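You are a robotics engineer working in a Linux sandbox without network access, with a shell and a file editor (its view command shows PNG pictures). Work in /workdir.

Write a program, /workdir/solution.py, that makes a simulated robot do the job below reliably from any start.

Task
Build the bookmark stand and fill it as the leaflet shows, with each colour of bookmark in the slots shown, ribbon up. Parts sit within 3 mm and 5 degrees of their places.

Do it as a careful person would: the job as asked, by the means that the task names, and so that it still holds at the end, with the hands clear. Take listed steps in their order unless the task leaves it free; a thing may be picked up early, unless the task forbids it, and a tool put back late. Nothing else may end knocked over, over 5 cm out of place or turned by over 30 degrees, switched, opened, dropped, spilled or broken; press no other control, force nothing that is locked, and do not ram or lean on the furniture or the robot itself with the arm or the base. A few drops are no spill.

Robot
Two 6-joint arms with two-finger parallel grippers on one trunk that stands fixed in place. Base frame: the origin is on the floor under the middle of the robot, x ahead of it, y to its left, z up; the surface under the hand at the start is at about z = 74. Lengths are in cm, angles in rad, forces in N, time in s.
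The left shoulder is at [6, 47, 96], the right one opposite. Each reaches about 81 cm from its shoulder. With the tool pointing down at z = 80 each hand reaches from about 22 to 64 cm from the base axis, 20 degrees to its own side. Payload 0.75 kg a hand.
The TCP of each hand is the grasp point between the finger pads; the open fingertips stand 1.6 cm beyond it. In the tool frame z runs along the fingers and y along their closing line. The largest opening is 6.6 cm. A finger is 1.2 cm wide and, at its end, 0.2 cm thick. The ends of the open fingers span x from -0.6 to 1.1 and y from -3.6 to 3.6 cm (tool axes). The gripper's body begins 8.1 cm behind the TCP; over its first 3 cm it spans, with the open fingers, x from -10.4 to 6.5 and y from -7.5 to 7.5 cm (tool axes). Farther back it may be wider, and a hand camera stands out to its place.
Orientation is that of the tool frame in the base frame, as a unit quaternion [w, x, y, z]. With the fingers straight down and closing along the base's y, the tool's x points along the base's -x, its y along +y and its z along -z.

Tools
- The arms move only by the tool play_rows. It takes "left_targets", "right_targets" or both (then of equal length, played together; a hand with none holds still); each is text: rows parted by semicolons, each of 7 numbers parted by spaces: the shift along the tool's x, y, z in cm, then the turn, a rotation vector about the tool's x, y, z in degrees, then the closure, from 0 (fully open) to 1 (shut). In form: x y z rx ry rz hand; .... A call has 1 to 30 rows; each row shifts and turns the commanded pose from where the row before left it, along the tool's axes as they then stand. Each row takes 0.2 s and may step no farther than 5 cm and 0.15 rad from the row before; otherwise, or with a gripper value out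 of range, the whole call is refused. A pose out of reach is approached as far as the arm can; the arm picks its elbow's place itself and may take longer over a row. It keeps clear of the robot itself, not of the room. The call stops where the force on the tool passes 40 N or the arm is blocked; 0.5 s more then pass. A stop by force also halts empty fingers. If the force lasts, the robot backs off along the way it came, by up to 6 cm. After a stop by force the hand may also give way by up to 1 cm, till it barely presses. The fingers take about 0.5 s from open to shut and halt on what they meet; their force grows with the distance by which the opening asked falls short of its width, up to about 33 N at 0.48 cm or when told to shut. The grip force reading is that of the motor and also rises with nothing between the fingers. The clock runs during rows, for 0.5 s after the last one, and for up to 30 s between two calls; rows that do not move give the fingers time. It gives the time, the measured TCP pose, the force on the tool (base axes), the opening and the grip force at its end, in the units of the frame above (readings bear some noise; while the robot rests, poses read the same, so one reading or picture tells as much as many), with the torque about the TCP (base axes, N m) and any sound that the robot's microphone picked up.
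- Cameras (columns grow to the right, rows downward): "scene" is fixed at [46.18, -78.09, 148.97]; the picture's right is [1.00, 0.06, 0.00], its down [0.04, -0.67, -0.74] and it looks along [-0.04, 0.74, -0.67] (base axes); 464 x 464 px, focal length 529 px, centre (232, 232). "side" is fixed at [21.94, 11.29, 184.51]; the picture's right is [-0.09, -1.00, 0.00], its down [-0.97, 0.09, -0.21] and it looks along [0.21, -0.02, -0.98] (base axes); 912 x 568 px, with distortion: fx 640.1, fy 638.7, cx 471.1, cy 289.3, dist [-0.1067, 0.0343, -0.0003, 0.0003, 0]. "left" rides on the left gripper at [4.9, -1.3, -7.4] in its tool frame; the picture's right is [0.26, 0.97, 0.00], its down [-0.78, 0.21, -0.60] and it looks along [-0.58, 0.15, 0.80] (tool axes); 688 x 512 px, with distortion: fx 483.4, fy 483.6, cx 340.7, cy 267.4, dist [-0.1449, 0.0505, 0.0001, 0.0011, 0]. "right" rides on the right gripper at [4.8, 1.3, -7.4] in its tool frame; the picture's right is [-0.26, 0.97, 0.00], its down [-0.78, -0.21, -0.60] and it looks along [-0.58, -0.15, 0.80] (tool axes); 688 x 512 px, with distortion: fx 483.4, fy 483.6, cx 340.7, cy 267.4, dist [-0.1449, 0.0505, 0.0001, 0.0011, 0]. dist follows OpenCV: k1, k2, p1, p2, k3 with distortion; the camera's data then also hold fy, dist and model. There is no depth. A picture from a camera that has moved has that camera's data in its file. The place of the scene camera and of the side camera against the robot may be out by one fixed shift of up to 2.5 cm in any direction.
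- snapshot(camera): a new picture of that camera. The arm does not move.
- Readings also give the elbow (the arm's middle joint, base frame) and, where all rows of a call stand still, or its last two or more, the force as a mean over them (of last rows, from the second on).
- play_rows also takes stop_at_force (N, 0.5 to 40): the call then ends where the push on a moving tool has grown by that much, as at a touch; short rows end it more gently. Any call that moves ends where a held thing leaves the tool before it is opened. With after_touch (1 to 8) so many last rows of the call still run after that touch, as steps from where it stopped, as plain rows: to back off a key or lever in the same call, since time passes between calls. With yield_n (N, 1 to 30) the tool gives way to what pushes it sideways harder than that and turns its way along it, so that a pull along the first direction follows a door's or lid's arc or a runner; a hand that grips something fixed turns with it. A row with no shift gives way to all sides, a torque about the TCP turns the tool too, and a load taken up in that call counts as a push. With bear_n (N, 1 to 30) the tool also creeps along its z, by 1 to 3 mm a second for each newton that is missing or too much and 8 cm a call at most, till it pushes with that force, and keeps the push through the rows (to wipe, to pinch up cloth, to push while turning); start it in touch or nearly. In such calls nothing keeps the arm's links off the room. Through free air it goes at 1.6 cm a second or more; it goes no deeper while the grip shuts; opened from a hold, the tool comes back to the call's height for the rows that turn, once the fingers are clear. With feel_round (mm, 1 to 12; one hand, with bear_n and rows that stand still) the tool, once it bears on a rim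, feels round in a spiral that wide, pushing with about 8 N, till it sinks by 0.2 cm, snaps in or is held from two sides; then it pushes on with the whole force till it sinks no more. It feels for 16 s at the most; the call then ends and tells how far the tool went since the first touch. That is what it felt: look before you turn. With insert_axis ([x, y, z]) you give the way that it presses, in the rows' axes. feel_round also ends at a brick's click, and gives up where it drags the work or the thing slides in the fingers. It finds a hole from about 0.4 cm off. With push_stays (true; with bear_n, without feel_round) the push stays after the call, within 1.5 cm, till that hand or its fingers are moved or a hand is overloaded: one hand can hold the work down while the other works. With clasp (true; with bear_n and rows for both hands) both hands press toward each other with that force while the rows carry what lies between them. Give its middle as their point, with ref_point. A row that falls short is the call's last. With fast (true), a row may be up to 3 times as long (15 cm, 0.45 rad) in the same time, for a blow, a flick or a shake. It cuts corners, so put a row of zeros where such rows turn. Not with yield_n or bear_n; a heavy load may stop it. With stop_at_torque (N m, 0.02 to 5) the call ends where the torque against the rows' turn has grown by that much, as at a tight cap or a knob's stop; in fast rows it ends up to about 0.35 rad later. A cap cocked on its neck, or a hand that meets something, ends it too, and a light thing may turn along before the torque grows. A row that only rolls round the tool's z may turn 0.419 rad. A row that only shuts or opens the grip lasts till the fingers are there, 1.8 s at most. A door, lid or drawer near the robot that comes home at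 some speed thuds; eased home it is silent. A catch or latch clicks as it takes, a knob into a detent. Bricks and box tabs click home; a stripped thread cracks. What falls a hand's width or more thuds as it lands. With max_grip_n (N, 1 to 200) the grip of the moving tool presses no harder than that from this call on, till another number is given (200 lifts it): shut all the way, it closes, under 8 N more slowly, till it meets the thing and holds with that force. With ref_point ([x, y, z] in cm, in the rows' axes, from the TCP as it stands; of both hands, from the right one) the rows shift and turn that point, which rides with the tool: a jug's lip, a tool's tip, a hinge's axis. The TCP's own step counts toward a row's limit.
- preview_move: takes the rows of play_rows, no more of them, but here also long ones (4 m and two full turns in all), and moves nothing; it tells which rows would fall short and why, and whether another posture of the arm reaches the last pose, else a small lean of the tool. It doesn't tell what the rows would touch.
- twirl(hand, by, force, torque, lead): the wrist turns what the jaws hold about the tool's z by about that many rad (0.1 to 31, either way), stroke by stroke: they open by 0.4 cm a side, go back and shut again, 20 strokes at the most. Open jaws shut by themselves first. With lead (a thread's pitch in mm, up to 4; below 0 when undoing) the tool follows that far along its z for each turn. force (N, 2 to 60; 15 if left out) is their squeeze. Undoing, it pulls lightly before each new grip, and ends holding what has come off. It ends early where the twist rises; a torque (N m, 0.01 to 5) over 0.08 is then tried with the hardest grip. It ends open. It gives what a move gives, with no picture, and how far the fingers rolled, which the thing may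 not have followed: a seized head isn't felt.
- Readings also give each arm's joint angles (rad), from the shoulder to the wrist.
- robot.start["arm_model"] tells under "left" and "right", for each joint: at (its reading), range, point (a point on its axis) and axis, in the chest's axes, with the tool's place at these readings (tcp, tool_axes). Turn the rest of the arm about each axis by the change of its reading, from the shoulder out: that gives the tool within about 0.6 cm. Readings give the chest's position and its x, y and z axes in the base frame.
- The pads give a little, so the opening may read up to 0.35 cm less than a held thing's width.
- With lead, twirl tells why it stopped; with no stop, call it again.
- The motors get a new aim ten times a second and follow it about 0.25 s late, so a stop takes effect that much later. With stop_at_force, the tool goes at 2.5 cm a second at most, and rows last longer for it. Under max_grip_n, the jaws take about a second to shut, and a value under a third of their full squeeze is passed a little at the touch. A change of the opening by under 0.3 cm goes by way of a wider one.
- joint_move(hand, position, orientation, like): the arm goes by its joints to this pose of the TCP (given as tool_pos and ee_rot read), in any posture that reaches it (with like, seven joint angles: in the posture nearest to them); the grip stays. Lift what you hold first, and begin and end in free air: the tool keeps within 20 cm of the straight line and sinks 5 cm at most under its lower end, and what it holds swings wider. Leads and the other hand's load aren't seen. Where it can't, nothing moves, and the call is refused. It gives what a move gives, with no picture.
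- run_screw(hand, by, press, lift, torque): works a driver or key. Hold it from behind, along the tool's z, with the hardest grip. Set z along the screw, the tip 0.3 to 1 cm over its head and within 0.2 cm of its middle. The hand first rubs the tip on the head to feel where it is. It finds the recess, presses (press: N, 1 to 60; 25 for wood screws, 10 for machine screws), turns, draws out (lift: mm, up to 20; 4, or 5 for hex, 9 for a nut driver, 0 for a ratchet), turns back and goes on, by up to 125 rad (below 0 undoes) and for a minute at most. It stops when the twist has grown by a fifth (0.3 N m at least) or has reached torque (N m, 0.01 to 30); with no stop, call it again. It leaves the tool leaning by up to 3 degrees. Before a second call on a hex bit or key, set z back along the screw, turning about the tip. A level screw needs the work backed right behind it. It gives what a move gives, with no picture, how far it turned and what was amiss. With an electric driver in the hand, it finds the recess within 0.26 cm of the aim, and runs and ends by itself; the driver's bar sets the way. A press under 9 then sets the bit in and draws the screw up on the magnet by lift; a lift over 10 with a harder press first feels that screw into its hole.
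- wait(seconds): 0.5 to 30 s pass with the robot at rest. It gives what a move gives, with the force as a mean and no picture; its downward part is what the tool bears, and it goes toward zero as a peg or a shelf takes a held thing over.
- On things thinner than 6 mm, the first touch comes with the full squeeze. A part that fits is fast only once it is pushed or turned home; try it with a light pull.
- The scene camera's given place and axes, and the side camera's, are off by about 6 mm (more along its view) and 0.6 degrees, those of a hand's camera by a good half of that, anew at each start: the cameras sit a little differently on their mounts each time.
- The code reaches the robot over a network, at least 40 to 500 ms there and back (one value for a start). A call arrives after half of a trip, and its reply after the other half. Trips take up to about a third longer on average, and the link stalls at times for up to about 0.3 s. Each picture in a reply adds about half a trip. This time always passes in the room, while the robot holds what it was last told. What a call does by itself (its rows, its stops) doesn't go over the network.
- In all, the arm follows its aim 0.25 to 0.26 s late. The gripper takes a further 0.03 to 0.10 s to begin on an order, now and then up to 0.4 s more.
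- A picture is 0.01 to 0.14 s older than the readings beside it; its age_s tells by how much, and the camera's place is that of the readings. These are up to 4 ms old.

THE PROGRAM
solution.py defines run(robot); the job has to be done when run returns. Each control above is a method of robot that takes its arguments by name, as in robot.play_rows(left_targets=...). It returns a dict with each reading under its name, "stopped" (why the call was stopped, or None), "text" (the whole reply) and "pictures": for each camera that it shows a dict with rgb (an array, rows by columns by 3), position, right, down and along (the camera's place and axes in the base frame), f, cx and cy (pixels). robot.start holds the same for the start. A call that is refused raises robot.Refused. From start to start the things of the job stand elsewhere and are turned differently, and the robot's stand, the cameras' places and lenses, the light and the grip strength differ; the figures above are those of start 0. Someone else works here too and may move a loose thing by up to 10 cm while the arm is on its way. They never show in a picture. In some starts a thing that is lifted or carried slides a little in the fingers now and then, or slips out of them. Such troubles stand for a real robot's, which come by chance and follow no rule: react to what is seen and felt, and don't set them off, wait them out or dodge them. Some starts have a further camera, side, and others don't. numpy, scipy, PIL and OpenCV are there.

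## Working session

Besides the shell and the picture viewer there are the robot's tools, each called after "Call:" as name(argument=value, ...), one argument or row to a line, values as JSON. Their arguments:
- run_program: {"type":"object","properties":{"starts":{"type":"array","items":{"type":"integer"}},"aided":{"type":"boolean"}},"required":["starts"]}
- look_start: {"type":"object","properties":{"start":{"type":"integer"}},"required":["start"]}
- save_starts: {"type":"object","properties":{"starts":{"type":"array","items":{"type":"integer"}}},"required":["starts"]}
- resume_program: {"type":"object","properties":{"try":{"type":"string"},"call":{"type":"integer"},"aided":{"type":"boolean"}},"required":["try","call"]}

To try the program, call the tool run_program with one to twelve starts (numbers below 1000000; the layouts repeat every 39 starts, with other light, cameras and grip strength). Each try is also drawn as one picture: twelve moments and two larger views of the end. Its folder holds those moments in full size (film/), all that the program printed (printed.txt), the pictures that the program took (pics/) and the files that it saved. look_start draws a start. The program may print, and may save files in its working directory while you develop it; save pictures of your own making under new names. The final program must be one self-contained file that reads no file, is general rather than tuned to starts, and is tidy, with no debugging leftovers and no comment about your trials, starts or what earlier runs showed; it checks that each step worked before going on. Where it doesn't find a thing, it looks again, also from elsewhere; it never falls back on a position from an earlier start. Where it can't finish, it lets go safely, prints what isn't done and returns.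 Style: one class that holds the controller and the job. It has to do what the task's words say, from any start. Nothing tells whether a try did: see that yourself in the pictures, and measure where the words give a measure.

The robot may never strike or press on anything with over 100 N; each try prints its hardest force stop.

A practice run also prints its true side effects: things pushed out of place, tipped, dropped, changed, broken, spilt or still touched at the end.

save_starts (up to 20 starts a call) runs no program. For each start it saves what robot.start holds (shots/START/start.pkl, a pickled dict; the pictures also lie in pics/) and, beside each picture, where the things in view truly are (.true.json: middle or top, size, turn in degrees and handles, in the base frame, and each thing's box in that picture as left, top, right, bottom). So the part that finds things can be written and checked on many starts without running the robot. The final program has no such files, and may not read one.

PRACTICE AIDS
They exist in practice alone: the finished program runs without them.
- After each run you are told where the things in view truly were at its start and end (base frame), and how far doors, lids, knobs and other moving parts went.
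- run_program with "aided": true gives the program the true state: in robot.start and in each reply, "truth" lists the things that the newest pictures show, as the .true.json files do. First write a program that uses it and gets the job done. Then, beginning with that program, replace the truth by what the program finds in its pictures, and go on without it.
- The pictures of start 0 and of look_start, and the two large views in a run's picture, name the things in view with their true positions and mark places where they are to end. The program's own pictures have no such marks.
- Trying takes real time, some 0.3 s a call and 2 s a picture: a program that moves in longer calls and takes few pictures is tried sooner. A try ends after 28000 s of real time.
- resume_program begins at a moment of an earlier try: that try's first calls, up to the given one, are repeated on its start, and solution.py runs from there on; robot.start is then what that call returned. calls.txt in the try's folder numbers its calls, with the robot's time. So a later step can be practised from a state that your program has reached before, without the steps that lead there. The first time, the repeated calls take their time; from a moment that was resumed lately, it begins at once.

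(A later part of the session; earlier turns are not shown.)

```bash
cd /workdir/dev; cat job.py
```

```text
#---

    def survey(self):
        """Looks the table over from one place after another until all that is needed is found; tells whether it is."""
        def needed():
            return [name for name in self.missing() if name == "base" or not any(map(self.held, HANDS))]

        spots = [("left", 48, 34, 0), ("right", 50, -26, 0), ("left", 42, 4, -30), ("left", 32, 34, -20),
                 ("right", 42, -4, 40), ("right", 50, -40, 20), ("left", 30, 12, -60), ("left", 42, 50, 10),
                 ("right", 32, -20, 50), ("left", 54, 16, -20), ("right", 56, -14, 30), ("left", 26, 48, 30)]
        last_seen = [self.where(name)[:3, 3] for name in needed()]
        for hand, x, y, heading in [(HANDS[int(y < 0)], x, y, None) for x, y, z in last_seen if z > 0] + 2 * spots:
            if needed() and not self.held(hand):
                self.look_at(hand, (x, y, TABLE + 2), 42, heading, 62)
        if needed():
            print(f"Cannot find: {', '.join(needed())}.")
        return not needed()

    # ------------------------------------------------------------ handling parts

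    def strain_of(self, hand, poses, opening, *ignore):
        """A cost for gripping a part at these tool poses; infinite where the arm cannot or may not go."""
        margin = self.reach(hand, poses).min()
        if margin < 0:
            return np.inf
        balls = hand_balls(hand, opening)
        fingers = self.clearance(hand, poses, balls[:8], ignore, other=False).min()
        body = self.clearance(hand, poses, balls[8:], ignore, other=False).min()
        if fingers < -0.6 or body < 0.2:
            return np.inf
        return 150 * max(0.2 - margin, 0) ** 2 + 3 * max(0.2 - fingers, 0) + max(1.5 - body, 0)

    def upright(self, name):
        """The pose in which to take a thing. A bookmark that is drawn out leaning wedges in its slot."""
        pose = self.where(name)
        return flat(*pose[:3, 3], yaw_of(pose)) if name in BOOKMARKS else pose

    def choose_lean(self, hand, grasp):
        """Lets the hand lean a little sideways as it takes hold, where that helps its reach; gives the cost."""
        least = np.inf
        for lean in sorted(range(-grasp.lean, grasp.lean + 1, 4), key=abs):
            if abs(lean) / 8 < least:
                tool = frame(grasp.point, turn("x", lean)) @ frame(-grasp.point) @ grasp.tool
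                start = self.upright(grasp.name) @ tool
                poses = np.array([start, raised(start, 4)])
                cost = abs(lean) / 8 + self.strain_of(hand, poses, grasp.opening, grasp.name)
                if cost < least:
                    least, grasp.taking = cost, tool
        return least

    def choose_grasp(self, hand, names, places, lift):
        """The easiest way to take one of some parts and set it down at one of some places."""
        best = Record(cost=np.inf)
        depths = {name: self.where(name)[0, 3] * (name in BOOKMARKS) for name in names}
        for grasp in sorted((grasp for name in names for grasp in grasps_of(name)), key=lambda grasp: grasp.cost):
            body, balls = self.nodes[grasp.name].shape, hand_balls(hand, grasp.opening)[8:]
            if grasp.cost > best.cost:
                break
            if (box_distance(apply(grasp.tool, balls[:, :3]), body.low, body.high) < balls[:, 3] + 0.3).any():
                continue
            cost = grasp.cost + self.choose_lean(hand, grasp) + 0.5 * (depths[grasp.name] - min(depths.values()))
            if cost > best.cost:
                continue
            for index, place in enumerate(places):
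                end = np.array([place @ grasp.tool, raised(place @ grasp.tool, lift)])
                whole = cost + self.strain_of(hand, end, grasp.release, grasp.name, "back board")
                if whole < best.cost:
                    best = Record(**{**vars(grasp), "cost": whole, "place": index})
        if best.cost == np.inf:
            raise Trouble(f"the {hand} arm has no way to take {' or '.join(names)} to its place")
        self.note("grasp", best.name, best.cost, best.point, int(np.degrees(np.arcsin(-best.tool[2, 0])).round()), yaw_of(places[best.place] @ best.tool @ frame(rotation=DOWN)), 57.3 * norm(untwist(inv(best.tool) @ best.taking)[3:]))
        return best

    def height_over(self, grasp):
        """How far a thing stands out above the point where it is pinched."""
        rotation = self.where(grasp.name)[:3, :3]
        return ((self.nodes[grasp.name].shape.points - grasp.point) @ rotation[2]).max()

    def reach_for(self, hand, grasp):
        """Closes the fingers on a thing, guided by the hand's camera."""
        name, tips, top = grasp.name, FINGERTIP[None], self.height_over(grasp)

        def goal(height, aim=1.0):
            return raised(self.upright(name) @ frame(aim * grasp.offset) @ grasp.taking, height)

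        def look_again():
            self.look(hand, name)
            if not self.known(name) or separation(expected, goal(0)) > 3:
                raise Trouble(f"the {name} has moved")

        expected = goal(0)
        self.travel(hand, goal(max(top + 1.5, TABLE + 11 - apply(expected, FINGERTIP)[2])))
        look_again()
        if self.clearance(hand, goal(top + 1.5)[None], ignore=[name])[0] < 1:
            self.grip(hand, grasp.opening)
        for _ in range(3):
            if self.miss(hand, goal(top + 1.5), tips) > 0.6:
                self.move(hand, goal(top + 1.5), speed=2.0)
                look_again()
        self.grip(hand, grasp.opening)
        for aim in (1.15, 1.55, 0.75):
            if grasp.offset.any():
                self.move(hand, goal(top + 0.4, aim))
                self.settle(hand, goal(top + 0.4, aim), tips)
            self.move(hand, goal(0, aim), speed=1.2, learn=not grasp.offset.any())
            self.note("at grasp", inv(goal(0)) @ self.where(hand))
            if not grasp.offset.any() or (self.where(hand) - goal(0))[2, 3] < top - 0.3:
                break
            self.move(hand, raised(self.where(hand), 1.5), learn=False)
            self.loosen(name, NUDGE)
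            look_again()
        self.settle(hand, goal(0, aim), tips, 0.2 if top > 1 else 0.1)
        width = self.grip(hand, 0, max_grip_n=FULL_GRIP)
        self.note("width", width, inv(goal(0)) @ self.where(hand))
        if not max(0.12, grasp.width - 0.35) < width < grasp.width + 0.25:
            self.grip(hand, grasp.opening)
            self.move(hand, goal(top + 2))
            self.loosen(name, SETTLING)
            raise Trouble(f"the fingers missed the {name}")
        grasp.places = [(self.nodes[name].parent, self.nodes[name].pose)]
        turned = inv(grasp.tool)[:3, :3]
        point = apply(self.relative(name, hand), grasp.point) * (1, 0, 1)
        self.add(name, hand, frame(point - turned @ grasp.point, turned), self.play_in_grip(grasp))
        self.arms[hand].grasp = grasp

    def play_in_grip(self, grasp):
        about_tips = adjoint(frame(grasp.point))
        return about_tips @ spread(0.15, 0.03, 0.15, 0.3 if grasp.name in BOOKMARKS else 1.5, 1.2, 0.6) @ about_tips.T

    def pick_up(self, hand, grasp):
        """Lifts a thing off what it stands in. A bookmark is held lightly till it is out, so that it cannot wedge."""
        support = self.nodes[grasp.name].parent
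        self.reach_for(hand, grasp)
        start = self.where(hand)
        self.move(hand, raised(start, 3.5), speed=1.0, max_grip_n=LIGHT_GRIP if grasp.name in BOOKMARKS else FULL_GRIP)
        self.grip(hand, 0, max_grip_n=FULL_GRIP)
        if support:
            self.loosen(support, NUDGE)
            if support == "holder" and self.came_along(hand, support, start):
                self.move(hand, start, speed=0.5, learn=False)
                self.let_go(hand, support)
                self.loosen(support, 16 * NUDGE)
                self.add(grasp.name, *grasp.places[0], SETTLING)
                raise Trouble(f"the {support} came up with the {grasp.name}")

    def came_along(self, hand, support, start):
        """Whether the hand's camera sees a support better where it would hang than where it stood."""
        view, slack = self.snap(hand), spread(0.15, 0.15, 0.3, 2, 2, 0.5)
        hanging = self.relative(hand, view.camera) @ inv(start) @ self.where(support)
        fits = [self.try_fit(view, support, slack, together=True, start=pose) for pose in (None, hanging)]
        stayed, lifted = (fit.edges * fit.colour if fit else 0 for fit in fits)
        self.note("support", support, stayed, lifted)
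        return lifted > max(1.2 * stayed, 0.25)

    def let_go(self, hand, parent):
        """Opens just enough, backs off upward and opens fully."""
        grasp = self.arms[hand].grasp
        self.attach(grasp.name, parent, SETTLING)
        self.grip(hand, grasp.release)
        self.move(hand, raised(self.where(hand), max(self.height_over(grasp) + 1.2, 4)), speed=1.5)
        self.grip(hand, WIDEST)

    def views_of(self, eye, step, stay=True, avoid=()):
        """Yields pictures of a step's place: from where the eye is, if it is to stay, then from elsewhere."""
        marks = [*(leading_points(step.part) + (0, 0, step.gates[0] + 0.5)),
                 (0, 0, 12 if step.part in BOOKMARKS else 2)]
        for aside in [None] * stay + list(step.asides):
            if aside is None:
                view = self.look(eye)
            else:
                stand = self.where("base")
                heading = yaw_of(stand) + 90 + (aside if eye == "right" else -aside)
                view = self.look_at(eye, apply(stand @ step.pose, marks), 28, heading, 34 + aside / 10, avoid)
            if view and self.known("base"):
                yield view

    def watch(self, hand, step, stay=True):
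        """Measures the held part against the stand with the other hand's camera."""
        grasp = self.arms[hand].grasp
        end = self.where("base") @ step.slant @ step.pose @ self.relative(hand, grasp.name)
        views = self.views_of(OTHER[hand], step, stay, [end])
        if not any(self.sees(view, grasp.name, 4 * self.play_in_grip(grasp)) for view in views):
            raise Trouble(f"the {grasp.name} and its place cannot be seen")

    def after_contact(self, hand, step):
        """Measures anew, since the stand may have slid and the part may have shifted in the fingers."""
        self.loosen("base", NUDGE)
        self.loosen(step.part, self.play_in_grip(self.arms[hand].grasp))
        self.watch(hand, step)

    def staging(self, hand, pose):
        """A tool pose near another, with room all round and a straight way on."""
        shifts = np.array(list(product((0, -1.5, 1.5), (0, -1.5, 1.5), (1.6, 2.6, 3.8))))
        poses = frames(shifts @ self.where("base")[:3, :3].T, np.eye(3)) @ pose
        free = np.minimum(self.clearance(hand, poses, other=False), 1.4) - 0.1 * norm(shifts, axis=1)
        free += [min(self.clearance(hand, between(first, pose, (0.3, 0.6)), other=False).min(), 0.5) for first in poses]
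        return poses[np.argmax(free - 9 * (self.reach(hand, poses) < 0))]

    def insert(self, hand, step):
        """Lines the held part up over its place, watched by the other hand, and lowers it in."""
        name, arm, depth = step.part, self.arms[hand], step.gates[0]
        slack = 4 * self.play_in_grip(arm.grasp)

        def goal(height, lead=(0, 0, 0)):
            return frame(lead) @ self.where("base") @ raised(step.slant @ step.pose, height) @ self.relative(hand, name)

        def tips():
            return apply(self.relative(name, hand), leading_points(name))

        def height():
            return self.misfit(step)[:, 2].max()

        def passes(gate):
            """The arm drifts about as much as the fit allows, so it may take several light tries, each aimed off."""
            lead = np.zeros(3)
            for attempt in range(4):
                if attempt or height() > gate + 0.7:
                    self.move(hand, goal(gate + 0.4, lead), speed=0.4, learn=False)
                if attempt and (name in BOOKMARKS or attempt % 2 == 0):
                    self.after_contact(hand, step)
                    self.sees(self.look(hand), name, slack)
                self.settle(hand, goal(gate + 0.35, lead), tips(), 0.17)
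                self.note("settled", self.misfit(step).ravel(), lead)
                self.move(hand, goal(gate - 0.45, lead), speed=0.3, learn=False)
                self.note("entry", gate, self.misfit(step).ravel(), self.reading[hand + "_contact_force"])
                if height() > gate - 0.3 and np.abs(self.misfit(step)[:, :2]).max() < 0.2:
                    self.play(hand, [raised(arm.command, -0.3)] * 2)
                self.after_contact(hand, step)
                self.note("seen", self.misfit(step).ravel())
                if height() < gate - 0.2:
                    return True
                if norm(self.misfit(step) - (0, 0, gate), axis=1).max() > 1.2:
                    break
                if height() > gate + 0.25:  # it was stopped, so it is lower than it seems
                    self.nodes[name].pose = self.nodes[name].pose @ frame((0, 0, gate - height()))
                lead -= (apply(self.where(hand), tips()) - apply(goal(0), tips())).mean(0) * (0.5, 0.5, 0)
            return False

        def seats():
            self.move(hand, goal(-0.15), speed=0.4, learn=False)
            self.note("down", self.misfit(step).ravel(), self.reading[hand + "_contact_force"])
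            self.after_contact(hand, step)
            self.note("seen", self.misfit(step).ravel())
            return np.abs(self.misfit(step)).max() < min(step.gates[-1] - 0.4, 0.6)

        self.travel(hand, self.staging(hand, goal(depth + 0.6)))
        for _ in range(4):
            self.loosen(name, slack)
            self.watch(hand, step, stay=False)
            self.sees(self.look(hand), name, slack)
            self.note("in hand", arm.grasp.tool @ self.relative(name, hand))
            self.move(hand, goal(depth + 0.6), speed=1.0)
            self.watch(hand, step)
            self.sees(self.look(hand), name, slack)
            self.note("hover", self.misfit(step).ravel(), np.sqrt(np.diag(self.doubt_of(name, "base"))) * (1, 1, 1, 57, 57, 57))
            if all(passes(gate) for gate in step.gates) and seats():
                return
            way_out = depth + 0.8 - self.misfit(step)[:, 2].min()
            self.move(hand, raised(self.where(hand), way_out), speed=0.6, learn=False)
            self.loosen("base", NUDGE)
            step.asides = np.roll(step.asides, -1)
        raise Trouble(f"the {name} does not go in")

    def confirm(self, eye, step):
        """Checks that a part sits in its place, from more sides if in doubt."""
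        seen = False
        for view in self.views_of(eye, step):
            if self.sees(view, step.part, 4 * SETTLING):
                seen = True
                self.note("PLACED", step.label, inv(step.pose) @ self.relative(step.part, "base"))
                if norm(self.misfit(step), axis=1).max() < 0.3:
                    lean = untwist(inv(step.pose) @ self.relative(step.part, "base")) * (0, 0, 0, 1, 0, 0)
                    self.add(step.part, "base", step.pose @ twist(lean * (step.part in BOOKMARKS)), SEATED)
                    step.done = True
                    return
            self.loosen(step.part, SETTLING)
        if not seen:
            self.lose(step.part)
        raise Trouble(f"the {step.label} does not sit in its place")

    def misfit(self, step):
        """How far the leading points of a step's part are from their places."""
        points = leading_points(step.part)
        place = step.slant @ step.pose if self.nodes[step.part].parent in HANDS else step.pose
        return apply(inv(place) @ self.relative(step.part, "base"), points) - points

    def fit_part(self, step):
        """One step of the leaflet: takes a part unless it is in hand, puts it in and checks it."""
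        hand = "right" if step.kind in PALETTE else "left"
        if not self.held(hand):
            used = [other.part for other in self.steps]
            names = [step.part] if step.part else [name for name in self.things() if name not in used and (
                name.startswith(step.kind) or self.nodes[name].shape.colour == step.kind)]
            places = [step.pose] if step.kind in ("side", "sign") else [step.pose, step.pose @ HALF_TURN]
            grasp = self.choose_grasp(hand, names, self.where("base") @ step.slant @ places, step.gates[0] + 2.2)
            if step.label == "back rail":
                grasp.release = grasp.width + 0.35
            self.pick_up(hand, grasp)
            step.part, step.pose = grasp.name, places[grasp.place]
            grasp.places.append(("base", step.pose))
        self.insert(hand, step)
        self.let_go(hand, "base")
        self.confirm(OTHER[hand], step)

    def lean_of(self, step):
        """By how many degrees a step's part leans toward the back of the stand."""
        return np.degrees(np.arcsin(self.relative(step.part, "base")[1, 2]))

    def straighten(self, step):
        """Sets a leaning bookmark upright.

        At full lean its foot is against the far wall of the slot. Nudged just past upright, it rests on that wall.
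        """
        name, way = step.part, np.sign(self.lean_of(step))
        hand, yaw = ("left", 180) if step.pose[0, 3] < 0 else ("right", 0)
        rail = min(RAILS, key=lambda rail: abs(self.relative(rail, "base")[1, 3] - step.pose[1, 3]))

        def over_slot():
            line = self.relative(rail, "base")
            x, _, z = step.pose[:3, 3]
            return self.where("base") @ frame((x, line[1, 3] + (x - line[0, 3]) * line[1, 0] / line[0, 0], z + 13.3))

        def goal(aside, height=0.0):
            return over_slot() @ frame((0, way * aside, height), facing(yaw, -15)) @ frame(-FINGERTIP)

        top, tips = abs(np.radians(self.lean_of(step))) * 13.5, FINGERTIP[None]
        self.grip(hand, 1.5)
        self.travel(hand, goal(top, 6))
        self.move(hand, goal(top, 2.5))
        self.settle(hand, goal(top, 2.5), tips, 0.2)
        self.move(hand, goal(top), *([goal(1.6)] if top < 0.85 else []), goal(0.2), speed=0.7)
        self.look(hand)
        if not self.known("base"):
            raise Trouble("the stand has moved")
        self.move(hand, goal(-0.3), speed=0.2, learn=False)
        self.settle(hand, goal(-0.3), tips, 0.12)
        self.grip(hand, 0.45, max_grip_n=LIGHT_GRIP)
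        self.note("nudge", name, self.lean_of(step), way * apply(inv(over_slot()) @ self.where(hand), FINGERTIP)[1], self.reading[hand + "_opening"], apply(inv(over_slot()) @ self.where(hand), FINGERTIP)[2], self.steps.index(step) - 6)
        self.grip(hand, 2.2, max_grip_n=FULL_GRIP)
        self.move(hand, goal(0, 6), speed=2.0)

    def inspect(self):
        """Looks at the stand from both ends and checks that every part is still in its place."""
        points = apply(self.where("base"), [(0, -2.2, 19), (0, 3.4, 22), (0, -6, 6)])
        heading, verdicts = yaw_of(self.where("base")) + 90, {step.part: [] for step in self.steps}
        for hand, aside in (("left", -55), ("right", 55)):
            self.grip(hand, WIDEST)
            view = self.look_at(hand, points, 34, heading + aside, 40)
            for name in verdicts.keys() & (view.fits if view else ()):
                if view.fits[name].amount > 30:
                    verdicts[name].append(self.sees(view, name, SETTLING))
        if not self.known("base"):
            raise Trouble("the stand has moved")
        for step in self.steps:
            step.done = any(verdicts[step.part] or [True]) and norm(self.misfit(step), axis=1).max() < 0.3

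    def tidy_bookmarks(self):
        """Straightens the bookmarks that have tipped in their slots, the back row first."""
        self.inspect()
        for _ in range(4):
            self.note("leans", np.array([self.lean_of(step) for step in self.steps[6:]]))
            leaning = [step for step in self.steps[::-1]
                       if step.done and step.part in BOOKMARKS and abs(self.lean_of(step)) > 1.9]
            if not leaning:
                break
            for step in leaning:
                self.straighten(step)
            self.inspect()

    # ------------------------------------------------------------ bringing the base within reach

    def slide_path(self, start, goal, ignore):
        """Poses along which the base can slide to a goal, and how clear of other things it stays."""
        outline = self.nodes["base"].shape.probes * (1, 1, 0) + (0, 0, 0.4)
        first = np.array([*start[:2, 3], yaw_of(start)])
        last = np.array([*goal[:2, 3], first[2] + wrap(yaw_of(goal) - first[2])])
        parts = np.linspace(0, 1, 21)[:, None]
        best = (-np.inf, None)
        for attempt in range(80):
            bow = (first + last) / 2 + self.rng.normal(size=3) * (10, 10, 40) * min(attempt / 20, 1)
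            spots = (1 - parts) ** 2 * first + 2 * parts * (1 - parts) * bow + parts ** 2 * last
            poses = frames(spots * (1, 1, 0) + (0, 0, TABLE), turn("z", spots[:, 2:]))
            points = outline @ poses[:, :3, :3].transpose(0, 2, 1) + poses[:, None, :3, 3]
            free = np.minimum(self.distances(points, [*self.family("base"), *ignore], room=False), points[..., 0] - 19)
            spare = (free.min(1) - np.minimum(1.5, free[0].min() - 0.3 + 2 * parts[:, 0])).min()
            best = max(best, (spare, poses), key=lambda item: item[0])
            if spare >= 0:
                break
        return best

    def park(self, name, zone):
        """Lays a rail aside, out of a zone given by points."""
        probes = self.nodes[name].shape.probes * (1, 1, 0) + (0, 0, 0.4)
        spots = [flat(x, y, TABLE, yaw) for x, y, yaw in product(range(22, 42, 2), range(24, 58, 4), range(0, 180, 30))]
        spots += [self.where("rack") @ frame((0, y, 0.8)) for y in (-4, -6.5, -9)]
        scores = []
        for spot in spots:
            points, ignore = apply(spot, probes), [name] if spot[2, 3] < TABLE + 0.4 else [name, "rack"]
            free = min(self.distances(points, ignore, room=False).min(), cdist(points, zone).min() - 2,
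                       points[:, 0].min() - 18)
            scores.append(min(free, 4) - 0.02 * norm(spot[:2, 3] - (36, 36)))
        places = [spots[index] @ half for index in np.argsort(scores)[-3:] for half in (np.eye(4), HALF_TURN)]
        grasp = self.choose_grasp("left", [name], places, 4)
        self.pick_up("left", grasp)
        end = places[grasp.place] @ self.relative("left", name)
        self.travel("left", raised(end, 4))
        self.move("left", end, speed=0.8, learn=False)
        self.let_go("left", None)
        self.look("left")

    def bring_base(self):
        """Slides the base, pinched by the wall outside a slot, to where both arms can work on it."""
        start, best = self.where("base"), Record(cost=np.inf)
        for goal in (WORKPLACE, WORKPLACE @ HALF_TURN):
            spare, path = self.slide_path(start, goal, RAILS)
            for hand, grasp in product(HANDS, grasps_of("base")):
                cost = grasp.cost - 4 * min(spare, 0) + abs(wrap(yaw_of(goal) - yaw_of(start))) / 60
                if cost < best.cost:
                    poses = np.array([raised(start, 3), *path[::4], raised(goal, 4)]) @ grasp.tool
                    cost += self.strain_of(hand, poses, grasp.opening, "base", *RAILS)
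                if cost < best.cost:
                    best = Record(**{**vars(grasp), "cost": cost, "hand": hand, "path": path, "spare": spare})
        if best.cost == np.inf:
            raise Trouble("the base is out of reach")
        self.note("slide", best.hand, best.cost, best.spare)
        zone = np.vstack([apply(pose, self.nodes["base"].shape.probes) for pose in best.path])
        for name in RAILS:
            if cdist(apply(self.where(name), self.nodes[name].shape.probes), zone).min() < 2.5:
                self.park(name, zone)
        hand = best.hand
        self.reach_for(hand, best)
        path = best.path @ self.relative(hand, "base")
        path[:, 2, 3] = self.where(hand)[2, 3]
        try:
            self.make_way(OTHER[hand], path[::4])
            self.glide(hand, np.array([self.where(hand), *path[2:]]), 1.3)
            self.move(hand, self.where(hand), learn=False)
        finally:
            self.let_go(hand, None)
            pose = self.where("base")
            self.add("base", None, flat(*pose[:2, 3], TABLE, wrap(yaw_of(pose) + 90, 180) - 90), 16 * NUDGE + FLATNESS)
        self.look_at(hand, pose[:3, 3], 32)
        if not self.base_in_place():
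            raise Trouble("the base has not arrived")

    def base_in_place(self):
        offset = inv(WORKPLACE) @ self.where("base")
        return self.known("base") and norm(offset[:2, 3]) < 3 and abs(yaw_of(offset)) < 7

    def make_way(self, hand, poses):
        """Sends a hand home if it stands near any of these poses of the other."""
        other = OTHER[hand]
        if self.arm_gap(hand, *arm_balls(self.links[other], poses, self.load_balls(other))).min() < 4:
            self.travel(hand, HOME[hand])

    # ------------------------------------------------------------ the job

    def put_down(self, hand):
        """Sets what a hand holds on a free spot of the table."""
        points = apply(self.where(self.held(hand)), self.nodes[self.held(hand)].shape.points[::5])
        shifts = self.rng.uniform((-20, -30, 0), (20, 30, 0), (300, 3)) + (0, 0, TABLE + 0.1 - points[:, 2].min())
        poses, points = frames(shifts, np.eye(3)) @ self.where(hand), points + shifts[:, None]
        free = np.minimum(self.distances(points, room=False), points[..., 0] - 18).min(1)
        barred = (self.reach(hand, poses) < 0.05) | (self.clearance(hand, raised(poses, 4), other=False) < 2)
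        goal = poses[np.argmax(free - 99 * barred)]
        self.travel(hand, raised(goal, 4))
        self.move(hand, goal, speed=0.8, learn=False)
        self.let_go(hand, None)

    def back_off(self, keep):
        """Lifts both hands clear and empties them, except of the parts to keep."""
        for hand in HANDS:
            if self.clearance(hand, self.where(hand)[None], other=False)[0] < 1:
                self.move(hand, raised(self.where(hand), 4), speed=1.0, learn=False)
            if not self.held(hand):
                self.grip(hand, WIDEST)
            elif self.held(hand) not in keep:
                self.put_down(hand)

    def retire(self):
        self.back_off(keep=())
        for hand in HANDS:
            self.travel(hand, HOME[hand])

    def persist(self, action, *arguments):
        """Tries a piece of the job up to six times, first looking for what is missing; tells whether it worked."""
        self.note("STEP", arguments[0].label if arguments else action.__name__)
        for attempt in range(6):
            try:
                if attempt:
                    self.back_off(keep=[step.part for step in self.steps])
                if action != self.retire and not self.survey():
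                    return False
                action(*arguments)
                return True
            except (Trouble, self.robot.Refused, np.linalg.LinAlgError) as trouble:
                print(f"Trouble: {trouble}.")
                self.note("TROUBLE", str(trouble))
        return False

    def work(self):
        for hand in HANDS:
            self.calibrate_camera(hand, self.snap(hand))
        if self.persist(self.sort_bookmarks) and self.persist(self.bring_base):
            self.build()
        self.persist(self.retire)
        undone = [step.label for step in self.steps if not step.done]
        print(f"Not in place: {', '.join(undone)}." if undone else "The stand is built and filled.")
        self.note("DONE", undone)

    def build(self):
        if all(step.done or self.persist(self.fit_part, step) for step in self.steps):
            self.persist(self.tidy_bookmarks)


def run(robot):
    BookmarkStand(robot).work()
```

```bash
cd /workdir/dev; cat arm.py core.py
```

```text
from geo import *
#---
# ---------------------------------------------------------------- arm kinematics

DOWN = np.diag([-1.0, 1, -1])
STRETCHED = turn("y", -90) @ DOWN
JOINT_LOW = np.array([-2.9, -1.7, -1.25, -2.0, 0.2, -2.95])
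JOINT_HIGH = np.array([2.9, 1.2, 1.1, 2.0, 2.15, 2.95])


def arm_links(start, hand):
    """Shoulder and link lengths of an arm that yaws, pitches twice and ends in a roll-pitch-roll wrist."""
    model = start["arm_model"][hand]
    shoulder, elbow, wrist = np.array(model["point"])[[1, 3, 5]]
    upper = elbow - shoulder
    out = np.sign(upper[:2] @ (wrist - shoulder)[:2]) * norm(upper[:2])
    return Record(shoulder=shoulder + start["chest position"], upper=norm(upper), fore=norm(wrist - elbow),
                  hand=norm(model["tcp"] - wrist), crook=np.arctan2(out, upper[2]) - model["at"][1],
                  mirror=np.sign(model["axis"][0][2]))


def forward(links, angles):
    """The tool's pose, its Jacobian in tool axes, and the joints' places."""
    rotation, point, axes, points = np.eye(3), links.shoulder, [], []
    upper = links.upper * np.array([np.sin(links.crook), 0, np.cos(links.crook)])
    none = np.zeros(3)
    for axis, angle, link in zip((2, 1, 1, 0, 1, 0), angles,
                                 (none, upper, (links.fore, 0, 0), none, none, (links.hand, 0, 0))):
        axes.append(rotation[:, axis])
        points.append(point)
        rotation = rotation @ cv2.Rodrigues(np.eye(3)[axis] * angle)[0]
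        point = point + rotation @ link
    rotation, axes, points = rotation @ STRETCHED, np.array(axes), np.array(points)
    jacobian = np.hstack([np.cross(axes, point - points) @ rotation, axes @ rotation]).T
    return frame(point, rotation), jacobian, points


def tool_poses(links, angles):
    """The tool's poses for many sets of joint angles."""
    upper = Rotation.from_euler("ZY", angles[:, :2] + (0, links.crook))
    forearm = Rotation.from_euler("ZY", np.c_[angles[:, 0], angles[:, 1] + angles[:, 2]])
    hand = forearm * Rotation.from_euler("XYX", angles[:, 3:])
    return frames(links.shoulder + upper.apply((0, 0, links.upper)) + forearm.apply((links.fore, 0, 0))
                  + hand.apply((links.hand, 0, 0)), hand.as_matrix() @ STRETCHED)


def inverse(links, poses):
    """Joint angles (elbow up) for one pose or many; beyond reach the elbow comes out straight."""
    wrist = poses[..., :3, 3] - links.hand * poses[..., :3, 2] - links.shoulder
    bend = np.arccos(np.clip(((wrist ** 2).sum(-1) - links.upper ** 2 - links.fore ** 2)
                             / (2 * links.upper * links.fore), -1, 1))
    lean = (np.arctan2(norm(wrist[..., :2], axis=-1), wrist[..., 2])
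            - np.arctan2(links.fore * np.sin(bend), links.upper + links.fore * np.cos(bend)))
    heading = np.arctan2(wrist[..., 1], wrist[..., 0])
    forearm = Rotation.from_euler("ZY", np.stack([heading, lean + bend - np.pi / 2], -1)).inv().as_matrix()
    rest = forearm @ poses[..., :3, :3] @ STRETCHED.T
    return np.stack([heading, lean - links.crook, bend + links.crook - np.pi / 2,
                     np.arctan2(rest[..., 1, 0], -rest[..., 2, 0]), np.arccos(np.clip(rest[..., 0, 0], -1, 1)),
                     np.arctan2(rest[..., 0, 1], rest[..., 0, 2])], -1)


def joint_play(links, angles):
    """How far each motor's aim must lead its joint: against the arm's weight, and against friction."""
    pose, _, points = forward(links, angles)
    ahead = np.array([np.cos(angles[0]), np.sin(angles[0]), 0])
    elbow, wrist, hand = (np.array([points[2], points[3], apply(pose, (0, 0, -11))]) - links.shoulder) @ ahead
    on_shoulder, on_elbow = elbow + wrist / 2 + hand, wrist / 2 + hand - 1.5 * elbow
    sag = np.array([0, -0.22 * on_shoulder, -0.2 * on_elbow, 0, 0, 0])
    friction = np.array([5, max(4, 0.13 * on_shoulder), 6, 1.5, 1.5, 4])
    return sag / 1000, friction / 1000


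def facing(yaw, tilt=0.0):
    """Fingers down with the camera looking along yaw, then tipped forward."""
    return turn("z", yaw) @ turn("y", -tilt) @ DOWN


def grasps_of(name):
    """The ways to pinch a thing. With an offset, one fingertip goes into a slot and the other outside its wall."""
    def holds(point, width, opening, steepest, lean=0, cost=0.0, offset=(0, 0, 0), yaws=(0, 180), best=0):
        for yaw, tilt in product(yaws, range(-steepest, steepest + 1, 5)):
            tool = frame(point, facing(yaw, tilt)) @ frame(-FINGERTIP)
            yield Record(name=name, point=np.array(point, float), tool=tool, taking=tool, width=width,
                         opening=opening, release=width + 0.4 if any(offset) else min(opening, 3.5), lean=lean,
                         offset=np.array(offset, float), cost=cost + ((tilt - best) / 30) ** 2)

    ways = {"base": [holds((12.17 * end, 0, 0.65), 1.26, 2.1, 35, offset=(0.16 * end, 0, 0), yaws=(-90, 90))
                     for end in (-1, 1)],
            "side": [holds((0.5, 0, 1.2), 0.6, 2.4, 45, lean=12), holds((2, 0, 3.2), 0.6, 2.4, 45, lean=12, cost=0.3)],
            "back": [holds((x, 0, 3.7), 0.4, 2.2, 35, lean=8, cost=abs(x) / 3) for x in (-3, 0, 3)],
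            "sign": [holds((x, 0, 2.3), 0.4, 1.8, 35, lean=8, cost=abs(x) / 3) for x in (-3, 0, 3)],
            "rail": [holds((0, 0, 1.0), 2.4, 4.0, 35),
                     *(holds((x, y, 1.53), 1.0, 1.7, 5, cost=8, offset=(0, y / 3, 0))
                       for x, y in product((-1.2, 1.2), (-0.7, 0.7)))],
            "bookmark": [holds((0, 0, 12.2), 0.3, 3.0, 45, best=-10)]}
    return [grasp for way in ways[name.split()[0]] for grasp in way]


def between(first, last, parts):
    """Poses on the straight way between two."""
    step = untwist(inv(first) @ last)
    return np.array([first @ twist(step * part) for part in parts])


def eased(length, speed):
    """Parts of a way, one for each row, that start and end gently."""
    count = int(1.3 * length / speed + 0.7 * np.sqrt(length)) + 1
    return np.sin(np.pi / 2 * np.arange(1, count + 1) / count) ** 2


def separation(first, last):
    """A length for the way between two poses, a turn counted at the length of the hand."""
    step = untwist(inv(first) @ last)
    return np.hypot(norm(step[:3]), 20 * norm(step[3:]))


def hand_balls(hand, opening):
    """Balls (x, y, z, radius) that cover a gripper, in its tool frame; the first eight are the fingers."""
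    finger = [(0.3, 0.25, 1.05, 0.55), (0.2, 0.55, -0.4, 0.95), (0.2, 1.0, -2.5, 1.6), (0.6, 1.3, -5.5, 2.6)]
    side = 1 if hand == "right" else -1
    return np.array([(x, sign * (opening / 2 + y), z, radius) for x, y, z, radius in finger for sign in (-1, 1)]
                    + [(0, y, -9.3, 2.3) for y in (-6.3, -3, 0, 3, 6.3)]
                    + [(5.5, 1.4 * side, -8.2, 1.5), (3.5, side, -10, 1.5), (0, 0, -13, 3.5), (0, 0, -17, 3.5),
                       (-8.8, 0, -12.2, 3.6), (-4.5, 0, -14, 2.2)])


def arm_balls(links, poses, carried):
    """Centres (pose, ball, xyz) and radii of balls that cover an arm and what its tool carries."""
    angles = inverse(links, poses)
    heading, lean = angles[:, 0], angles[:, 1] + links.crook
    elbow = links.shoulder + links.upper * np.stack(
        [np.cos(heading) * np.sin(lean), np.sin(heading) * np.sin(lean), np.cos(lean)], 1)
    wrist = poses[:, :3, 3] - links.hand * poses[:, :3, 2]
    forearm = wrist[:, None] + np.linspace(0, 1, 6)[:, None] * (elbow - wrist)[:, None]
    tool = carried[:, :3] @ poses[:, :3, :3].transpose(0, 2, 1) + poses[:, None, :3, 3]
    return np.concatenate([tool, forearm], 1), np.append(carried[:, 3], [5.0] * 6)
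from vis import *
from arm import *
#---
# ---------------------------------------------------------------- the robot and its job

HANDS = ("left", "right")
OTHER = {"left": "right", "right": "left"}
HOME = {"left": frame((27, 42, 108), facing(-10)), "right": frame((27, -42, 108), facing(10))}
RAILS = ("rail 1", "rail 2")
BOOKMARKS = tuple(f"bookmark {number}" for number in range(1, 9))
PALETTE = ("green", "pink", "yellow", "blue")
LIGHT_GRIP, FULL_GRIP = 3, 200
WORKPLACE = flat(29, 4, TABLE, -90)  # where both arms reach all of the stand
SPHERE = Rotation.create_group("O").apply((0.36, 0.36, 0.86))

# Doubts about poses, as covariances.
JOINT_DOUBT = np.diag(np.radians([1.2, 0.6, 0.8, 3, 2, 1]) ** 2)  # the motors' readings
SLOP = spread(0.08, 0.08, 0.08, 0.2, 0.2, 0.2)  # the part of an arm's error that changes with its posture
JITTER = spread(0.012, 0.012, 0.012, 0.08, 0.08, 0.08)  # the fit of one shape to a picture
ROUGH = spread(0.1, 0.1, 0.1, 0.4, 0.4, 0.4)  # the fit of a group of shapes
FLATNESS = spread(0.01, 0.01, 0.02, 0.05, 0.05, 0.05)  # a thing that lies on the table
NUDGE = spread(0.12, 0.12, 0.001, 0.002, 0.002, 0.5)  # how far a touch slides it
SETTLING = spread(0.1, 0.1, 0.12, 2.0, 0.6, 0.5)  # a part that has just been let go
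SEATED = spread(0.04, 0.04, 0.02, 2.0, 0.1, 0.2)  # a part in its place
SWAY = spread(0.005, 0.02, 0.005, 2.0, 0.05, 0.2)  # how far a bookmark tips in its slot


class Trouble(Exception):
    """A step did not work."""


class BookmarkStand:
    """Controls both arms, keeps one joint estimate of arms, cameras and parts, and does the job."""

    def __init__(self, robot):
        self.robot = robot
        self.reading = robot.start
        self.rng = np.random.default_rng(0)
        self.nodes, self.doubt = {}, np.zeros((0, 0))
        self.links = {hand: arm_links(robot.start, hand) for hand in HANDS}
        self.arms, self.steps = {}, leaflet_steps()
        self.votes = np.zeros((len(BOOKMARKS), len(PALETTE)))
        for hand in HANDS:
            links, tool = self.links[hand], self.read_tool(hand)
            picture = robot.start["pictures"].get(hand) or robot.snapshot(camera=hand)["pictures"][hand]
            self.arms[hand] = Record(links=links, angles=inverse(links, tool), offsets=np.zeros(6), command=tool,
                                     opening=WIDEST, learnt=np.zeros((2, 6)), way=np.zeros(6), in_step=False,
                                     grasp=None, mount=inv(tool) @ camera_pose(picture), view=develop(picture, None))
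            self.add(hand + " shoulder", None, frame(links.shoulder), spread(0.4, 0.4, 0.3, 0.15, 0.15, 0.1))
            self.add(hand + " joints", hand + " shoulder", np.eye(4), JOINT_DOUBT)
            self.add(hand + " flange", hand + " joints", np.eye(4), spread(0.15, 0.1, 0.15, 0.3, 0.3, 0.3))
            self.add(hand, hand + " flange", np.eye(4), SLOP)
            self.add(hand + " camera", hand, self.arms[hand].mount, spread(0.3, 0.3, 0.5, 0.3, 0.3, 0.4))
            self.pose_joints(hand)
            self.absorb(self.sensitivity(hand), np.diag([4.0, 4, 4, 0, 0, 0]), JITTER)
        self.lay_out_kit()

    def note(self, *items):  #DEV
        pass  #DEV

    # ------------------------------------------------------------ the estimate

    def add(self, name, parent, pose, doubt, body=None):
        """Enters a frame with its pose on its parent, or starts its estimate anew."""
        if name not in self.nodes:
            self.nodes[name] = Record(block=slice(len(self.doubt), len(self.doubt) + 6), gain=np.eye(6), shape=None)
            self.doubt = np.pad(self.doubt, (0, 6))
        node = self.nodes[name]
        node.parent, node.pose, node.shape, node.lost = parent, pose, body or node.shape, False
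        self.doubt[node.block] = self.doubt[:, node.block] = 0
        self.doubt[node.block, node.block] = doubt

    def where(self, name):
        if name is None:
            return np.eye(4)
        return self.where(self.nodes[name].parent) @ self.nodes[name].pose

    def relative(self, name, origin):
        return inv(self.where(origin)) @ self.where(name)

    def sensitivity(self, name, origin=None):
        """How errors of the whole estimate move a frame against another, in its own axes."""
        if name is None:
            return np.zeros((6, len(self.doubt)))
        node = self.nodes[name]
        rows = adjoint(inv(node.pose)) @ self.sensitivity(node.parent)
        rows[:, node.block] += node.gain
        return rows if origin is None else rows - adjoint(self.relative(origin, name)) @ self.sensitivity(origin)

    def doubt_of(self, name, origin=None):
        rows = self.sensitivity(name, origin)
        return rows @ self.doubt @ rows.T

    def loosen(self, name, doubt):
        block = self.nodes[name].block
        self.doubt[block, block] += doubt

    def attach(self, name, parent, doubt):
        """Lets a thing ride on another frame from where it is now."""
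        node = self.nodes[name]
        change = np.eye(len(self.doubt))
        change[node.block] = self.sensitivity(name, parent)
        node.pose, node.parent = self.relative(name, parent), parent
        self.doubt = change @ self.doubt @ change.T
        self.loosen(name, doubt)

    def pose_joints(self, hand):
        arm, node = self.arms[hand], self.nodes[hand + " joints"]
        tool, node.gain, _ = forward(arm.links, arm.angles + arm.offsets)
        node.pose = frame(-arm.links.shoulder) @ tool

    def set_angles(self, hand, tool):
        """Takes in a read pose; the part of the arm's error that depends on posture fades with the way gone."""
        arm, node = self.arms[hand], self.nodes[hand]
        kept = np.exp(-separation(forward(arm.links, arm.angles)[0], tool) / 40)
        arm.angles = inverse(arm.links, tool)
        node.pose = twist(kept * untwist(node.pose))
        self.doubt[node.block] *= kept
        self.doubt[:, node.block] *= kept
        self.loosen(hand, (1 - kept ** 2) * SLOP)
        self.pose_joints(hand)

    def absorb(self, rows, information, noise):
        cross = self.doubt @ rows.T
        self.doubt -= cross @ information @ inv(np.eye(6) + (rows @ cross + noise) @ information) @ cross.T
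        self.doubt = (self.doubt + self.doubt.T) / 2

    def correct(self, name, origin, pose, information, noise):
        """Kalman update from the fitted pose of one frame on another."""
        rows, prior = self.sensitivity(name, origin), self.doubt_of(name, origin)
        expected = self.relative(name, origin)
        goal = expected @ twist(prior @ inv(prior + noise) @ untwist(inv(expected) @ pose))
        for _ in range(2):
            miss = untwist(inv(self.relative(name, origin)) @ goal)
            change = self.doubt @ rows.T @ np.linalg.solve(prior + 0.01 * noise, miss)
            for key, node in self.nodes.items():
                if key.endswith("joints"):
                    self.arms[key.split()[0]].offsets += change[node.block]
                    self.pose_joints(key.split()[0])
                else:
                    node.pose = node.pose @ twist(change[node.block])
        self.absorb(self.sensitivity(name, origin), information, noise)

    def lose(self, name):
        """Notes that a part has fallen; it is to be sought on the table below."""
        self.add(name, None, flat(*self.where(name)[:2, 3], TABLE) @ frame(rotation=turn("x", 90)), ROUGH)
        self.nodes[name].lost = True

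    def known(self, name):
        return name is None or not self.nodes[name].lost and self.known(self.nodes[name].parent)

    def things(self):
        return [name for name, node in self.nodes.items() if node.shape and self.known(name)]

    def family(self, name):
        """A thing and all that rides on it."""
        return [name] + [member for child, node in self.nodes.items() if node.parent == name and not node.lost
                         for member in self.family(child)]

    def held(self, hand):
        return next((name for name in self.things() if self.nodes[name].parent == hand), None)

    # ------------------------------------------------------------ seeing

    def snap(self, hand):
        """A new picture from a hand, with both grippers masked out."""
        arm = self.arms[hand]
        picture = self.robot.snapshot(camera=hand)["pictures"][hand]
        self.set_angles(hand, camera_pose(picture) @ inv(arm.mount))
        view = arm.view = develop(picture, arm.view.cast)
        view.camera, view.fits = hand + " camera", {}
        for owner in HANDS:
            for side in (-1, 1):
                corners = finger_corners(self.reading[owner + "_opening"], side)
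                corners = [*corners, *(1.7 * corners[4:] - 0.7 * corners[:4])]
                paint(view.covered, view, apply(self.relative(owner, view.camera), corners))
        other = OTHER[hand]
        balls = hand_balls(other, self.reading[other + "_opening"])
        centres, radii = arm_balls(self.links[other], self.where(other)[None], balls)
        for centre, radius in zip(apply(inv(self.where(view.camera)), centres[0, 6:]), radii[6:]):
            paint(view.covered, view, centre + 0.85 * radius * SPHERE)
        view.covered = cv2.dilate(view.covered, np.ones((9, 9)))
        return view

    def scene(self, view, without=()):
        return [(self.nodes[name].shape, self.relative(name, view.camera))
                for name in self.things() if name not in without]

    def try_fit(self, view, name, slack=JITTER, together=False, start=None):
        names = self.family(name) if together else [name]
        members = [(self.nodes[member].shape, self.relative(member, name)) for member in names]
        fit = fit_edges(view, members, self.relative(name, view.camera) if start is None else start,
                        self.doubt_of(name, view.camera) + slack, self.scene(view, names), self.rng)
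        if fit:
            fit.faint = self.nodes[name].shape.colour == "white"
            fit.good = fit.edges > (0.36 if fit.faint else 0.48) and fit.colour > 0.3 and fit.surprise < 6
        return fit

    def update(self, view, names=None):
        """Fits the things in a picture one by one, the best known and best seen first."""
        scene, seen = self.scene(view), {}
        for name in names or self.things():
            pose = self.relative(name, view.camera)
            edges = visible_edges(view, self.nodes[name].shape, pose, scene)
            edge_on = name in BOOKMARKS and abs(inv(pose)[1, 3]) < 0.17 * norm(inv(pose)[:3, 3] - (0, 0, 7))
            if edges.weight.sum() > 6 and not edge_on:
                slopes = np.hstack([edges.gradient, np.cross(edges.points, edges.gradient)]) @ adjoint(pose)
                seen[name] = (edges.weight.sum(), slopes.T @ slopes / len(slopes))

        def blur(name):
            return np.sqrt((self.doubt_of(name, view.camera) * seen[name][1]).sum())

        def promise(name):
            return sum(seen[member][0] for member in self.family(name) if member in seen) / (3 + blur(name))

        while seen:
            name = max(seen, key=promise)
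            if blur(name) > 4 and len(self.family(name)) > 1:
                fit = self.try_fit(view, name, ROUGH, together=True)
                if fit and fit.good and fit.amount > 2 * blur(name):
                    self.correct(name, view.camera, fit.pose, fit.information, ROUGH)
            fit = self.try_fit(view, name) if seen[name][0] > min(1.5 * blur(name), 30) else None
            if fit:
                view.fits[name] = fit
                if fit.good:
                    self.correct(name, view.camera, fit.pose, fit.information, JITTER)
            del seen[name]
        return view

    def calibrate_camera(self, hand, view):
        """Finds where the camera sits on its hand from the outline of the open fingers."""
        bare = Record(**{**vars(view), "covered": 0 * view.covered})
        fits = [fit_edges(bare, [(fingers_shape(), np.eye(4))], self.relative(hand, view.camera),
                          self.doubt_of(hand, view.camera) + JITTER, [], self.rng) for _ in range(4)]
        fit = max(filter(None, fits), key=lambda fit: fit.edges, default=None)
        if fit is None or fit.edges < 0.8:
            return False
        self.correct(hand, view.camera, fit.pose, fit.information / 4, JITTER)
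        return True

    # ------------------------------------------------------------ moving

    def read_tool(self, hand):
        waist, shoulder, _, elbow, roll, pitch, spin = self.reading[hand + "_joint angles"]
        sign = self.links[hand].mirror
        angles = (sign * waist, shoulder, elbow - np.pi / 2, sign * roll, pitch, sign * spin)
        return forward(self.links[hand], angles)[0]

    def as_read(self, hand, poses):
        """The joint angles that will be read when the tool truly is at these poses."""
        arm = self.arms[hand]
        ideal = frame(arm.links.shoulder) @ inv(self.where(hand + " shoulder")) @ poses
        return inverse(arm.links, ideal @ self.relative(hand + " joints", hand)) - arm.offsets

    def play(self, hand, commands, **options):
        """Sends commanded poses as rows; tells whether they all ran."""
        arm = self.arms[hand]
        rows = []
        for command in commands:
            step = untwist(inv(arm.command) @ command)
            count = int(max(norm(step[:3]) / 4.8, norm(step[3:]) / 0.145)) + 1
            for index in range(count):
                shift = twist(-step * index / count)[:3, :3] @ step[:3] / count
                rows.append([*shift, *np.degrees(step[3:] / count), 1 - arm.opening / WIDEST])
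            arm.command = command
        for first in range(0, len(rows), 30):
            text = "; ".join(" ".join(f"{value:.4f}" for value in row) for row in rows[first:first + 30])
            self.reading = self.robot.play_rows(**{hand + "_targets": text}, **options)
            self.set_angles(hand, self.read_tool(hand))
            done = not self.reading["stopped"] and "out of reach" not in self.reading["text"]
            if not done:
                arm.command, arm.in_step = self.read_tool(hand), False
            self.check_hold(hand)
            if not done:
                break
        return done

    def check_hold(self, hand):
        """Notices a part that has left the fingers. Over the place it came from or goes to, it has fallen in there."""
        name, arm = self.held(hand), self.arms[hand]
        if name and not arm.opening and (self.reading[hand + "_opening"] < 0.1
                                         or "left the tool" in (self.reading["stopped"] or "")):
            self.note("DROP", name, self.where(name), self.reading[hand + "_opening"], self.reading["text"][-200:])
            for parent, pose in arm.grasp.places:
                if norm((self.relative(name, parent) - pose)[:3, 3] * (1, 1, 0.15)) < 0.7:
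                    self.add(name, parent, pose, 4 * SETTLING)
                    break
            else:
                self.lose(name)
            raise Trouble(f"the {name} slipped out of the fingers")

    def renew_command(self, hand):
        """Rows only give steps, so after a call that fell short the aim is set outright. Needs free air."""
        arm = self.arms[hand]
        aim = forward(arm.links, arm.angles + joint_play(arm.links, arm.angles)[0])[0]
        try:
            self.reading = self.robot.joint_move(
                hand=hand, position=aim[:3, 3].tolist(), like=list(self.reading[hand + "_joint angles"]),
                orientation=np.roll(Rotation.from_matrix(aim[:3, :3]).as_quat(), 1).tolist())
        except self.robot.Refused:
            return
        self.set_angles(hand, self.read_tool(hand))
        arm.command, arm.in_step, arm.learnt = aim, not self.reading["stopped"], np.zeros((2, 6))

    def follow(self, hand, poses, learn=True, hold=1, **options):
        """Runs through true tool poses, each joint's aim leading it by its sag and friction."""
        arm = self.arms[hand]
        turning = start = arm.angles
        spare = inverse(arm.links, arm.command) - start - joint_play(arm.links, start)[0]
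        way, commands = np.zeros(6), []
        for angles in self.as_read(hand, np.array(poses)):
            moved = np.abs(angles - turning) > 6e-4
            way, turning = np.where(moved, np.sign(angles - turning), way), np.where(moved, angles, turning)
            sag, friction = joint_play(arm.links, angles)
            lead = np.where(way == 0, spare, way * friction + np.where(way > 0, *arm.learnt))
            commands.append(forward(arm.links, turning + sag + lead)[0])
        done = self.play(hand, commands + commands[-1:] * hold, **options)
        arm.way = np.where(way == 0, arm.way, way) * done
        if done and learn:
            short = np.clip(turning - arm.angles, -0.015, 0.015) * np.abs(way)
            arm.learnt = np.clip(arm.learnt + short * (0.4 + 0.15 * np.array([way, -way])), -0.04, 0.04)
        return done

    def move(self, hand, *goals, speed=3.0, **options):
        """Moves along straight legs at so many cm a row."""
        poses = [self.where(hand)]
        for goal in goals:
            poses += list(between(poses[-1], goal, eased(separation(poses[-1], goal), speed)))
        return self.follow(hand, poses[1:], **options)

    def miss(self, hand, goal, points):
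        """How far from their places some points that ride on the tool are, if the tool is to be at a goal."""
        return norm((apply(self.where(hand), points) - apply(goal, points)) * (1, 1, 0.5), axis=-1).max()

    def settle(self, hand, goal, points, tolerance=0.1):
        """Edges each joint the rest of the way; one that has to turn back first crosses its dead band."""
        arm = self.arms[hand]
        wanted = self.as_read(hand, goal)
        for _ in range(3):
            if self.miss(hand, goal, points) < tolerance:
                return True
            short, jacobian = wanted - arm.angles, forward(arm.links, wanted)[1]
            lever = norm(jacobian[:3].T[:, None] + np.cross(jacobian[3:].T[:, None], points), axis=2).max(1)
            way = np.sign(short) * (np.abs(short) * lever > 0.5 * tolerance)
            lead = np.abs(way) * (0.8 * short + 0.7 * (way - arm.way) * joint_play(arm.links, wanted)[1])
            arm.way = np.where(way == 0, arm.way, way)
            if not self.play(hand, [forward(arm.links, inverse(arm.links, arm.command) + lead)[0]] * 2):
                break
        return self.miss(hand, goal, points) < tolerance

    def grip(self, hand, opening, **options):
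        """Opens or shuts the fingers, each joint's aim amid its dead band so that the arm stays put."""
        arm = self.arms[hand]
        arm.opening, arm.way = opening, np.zeros(6)
        rest = arm.angles + joint_play(arm.links, arm.angles)[0] + arm.learnt.mean(0)
        self.play(hand, [forward(arm.links, rest)[0]] * 3, **options)
        return self.reading[hand + "_opening"]
```

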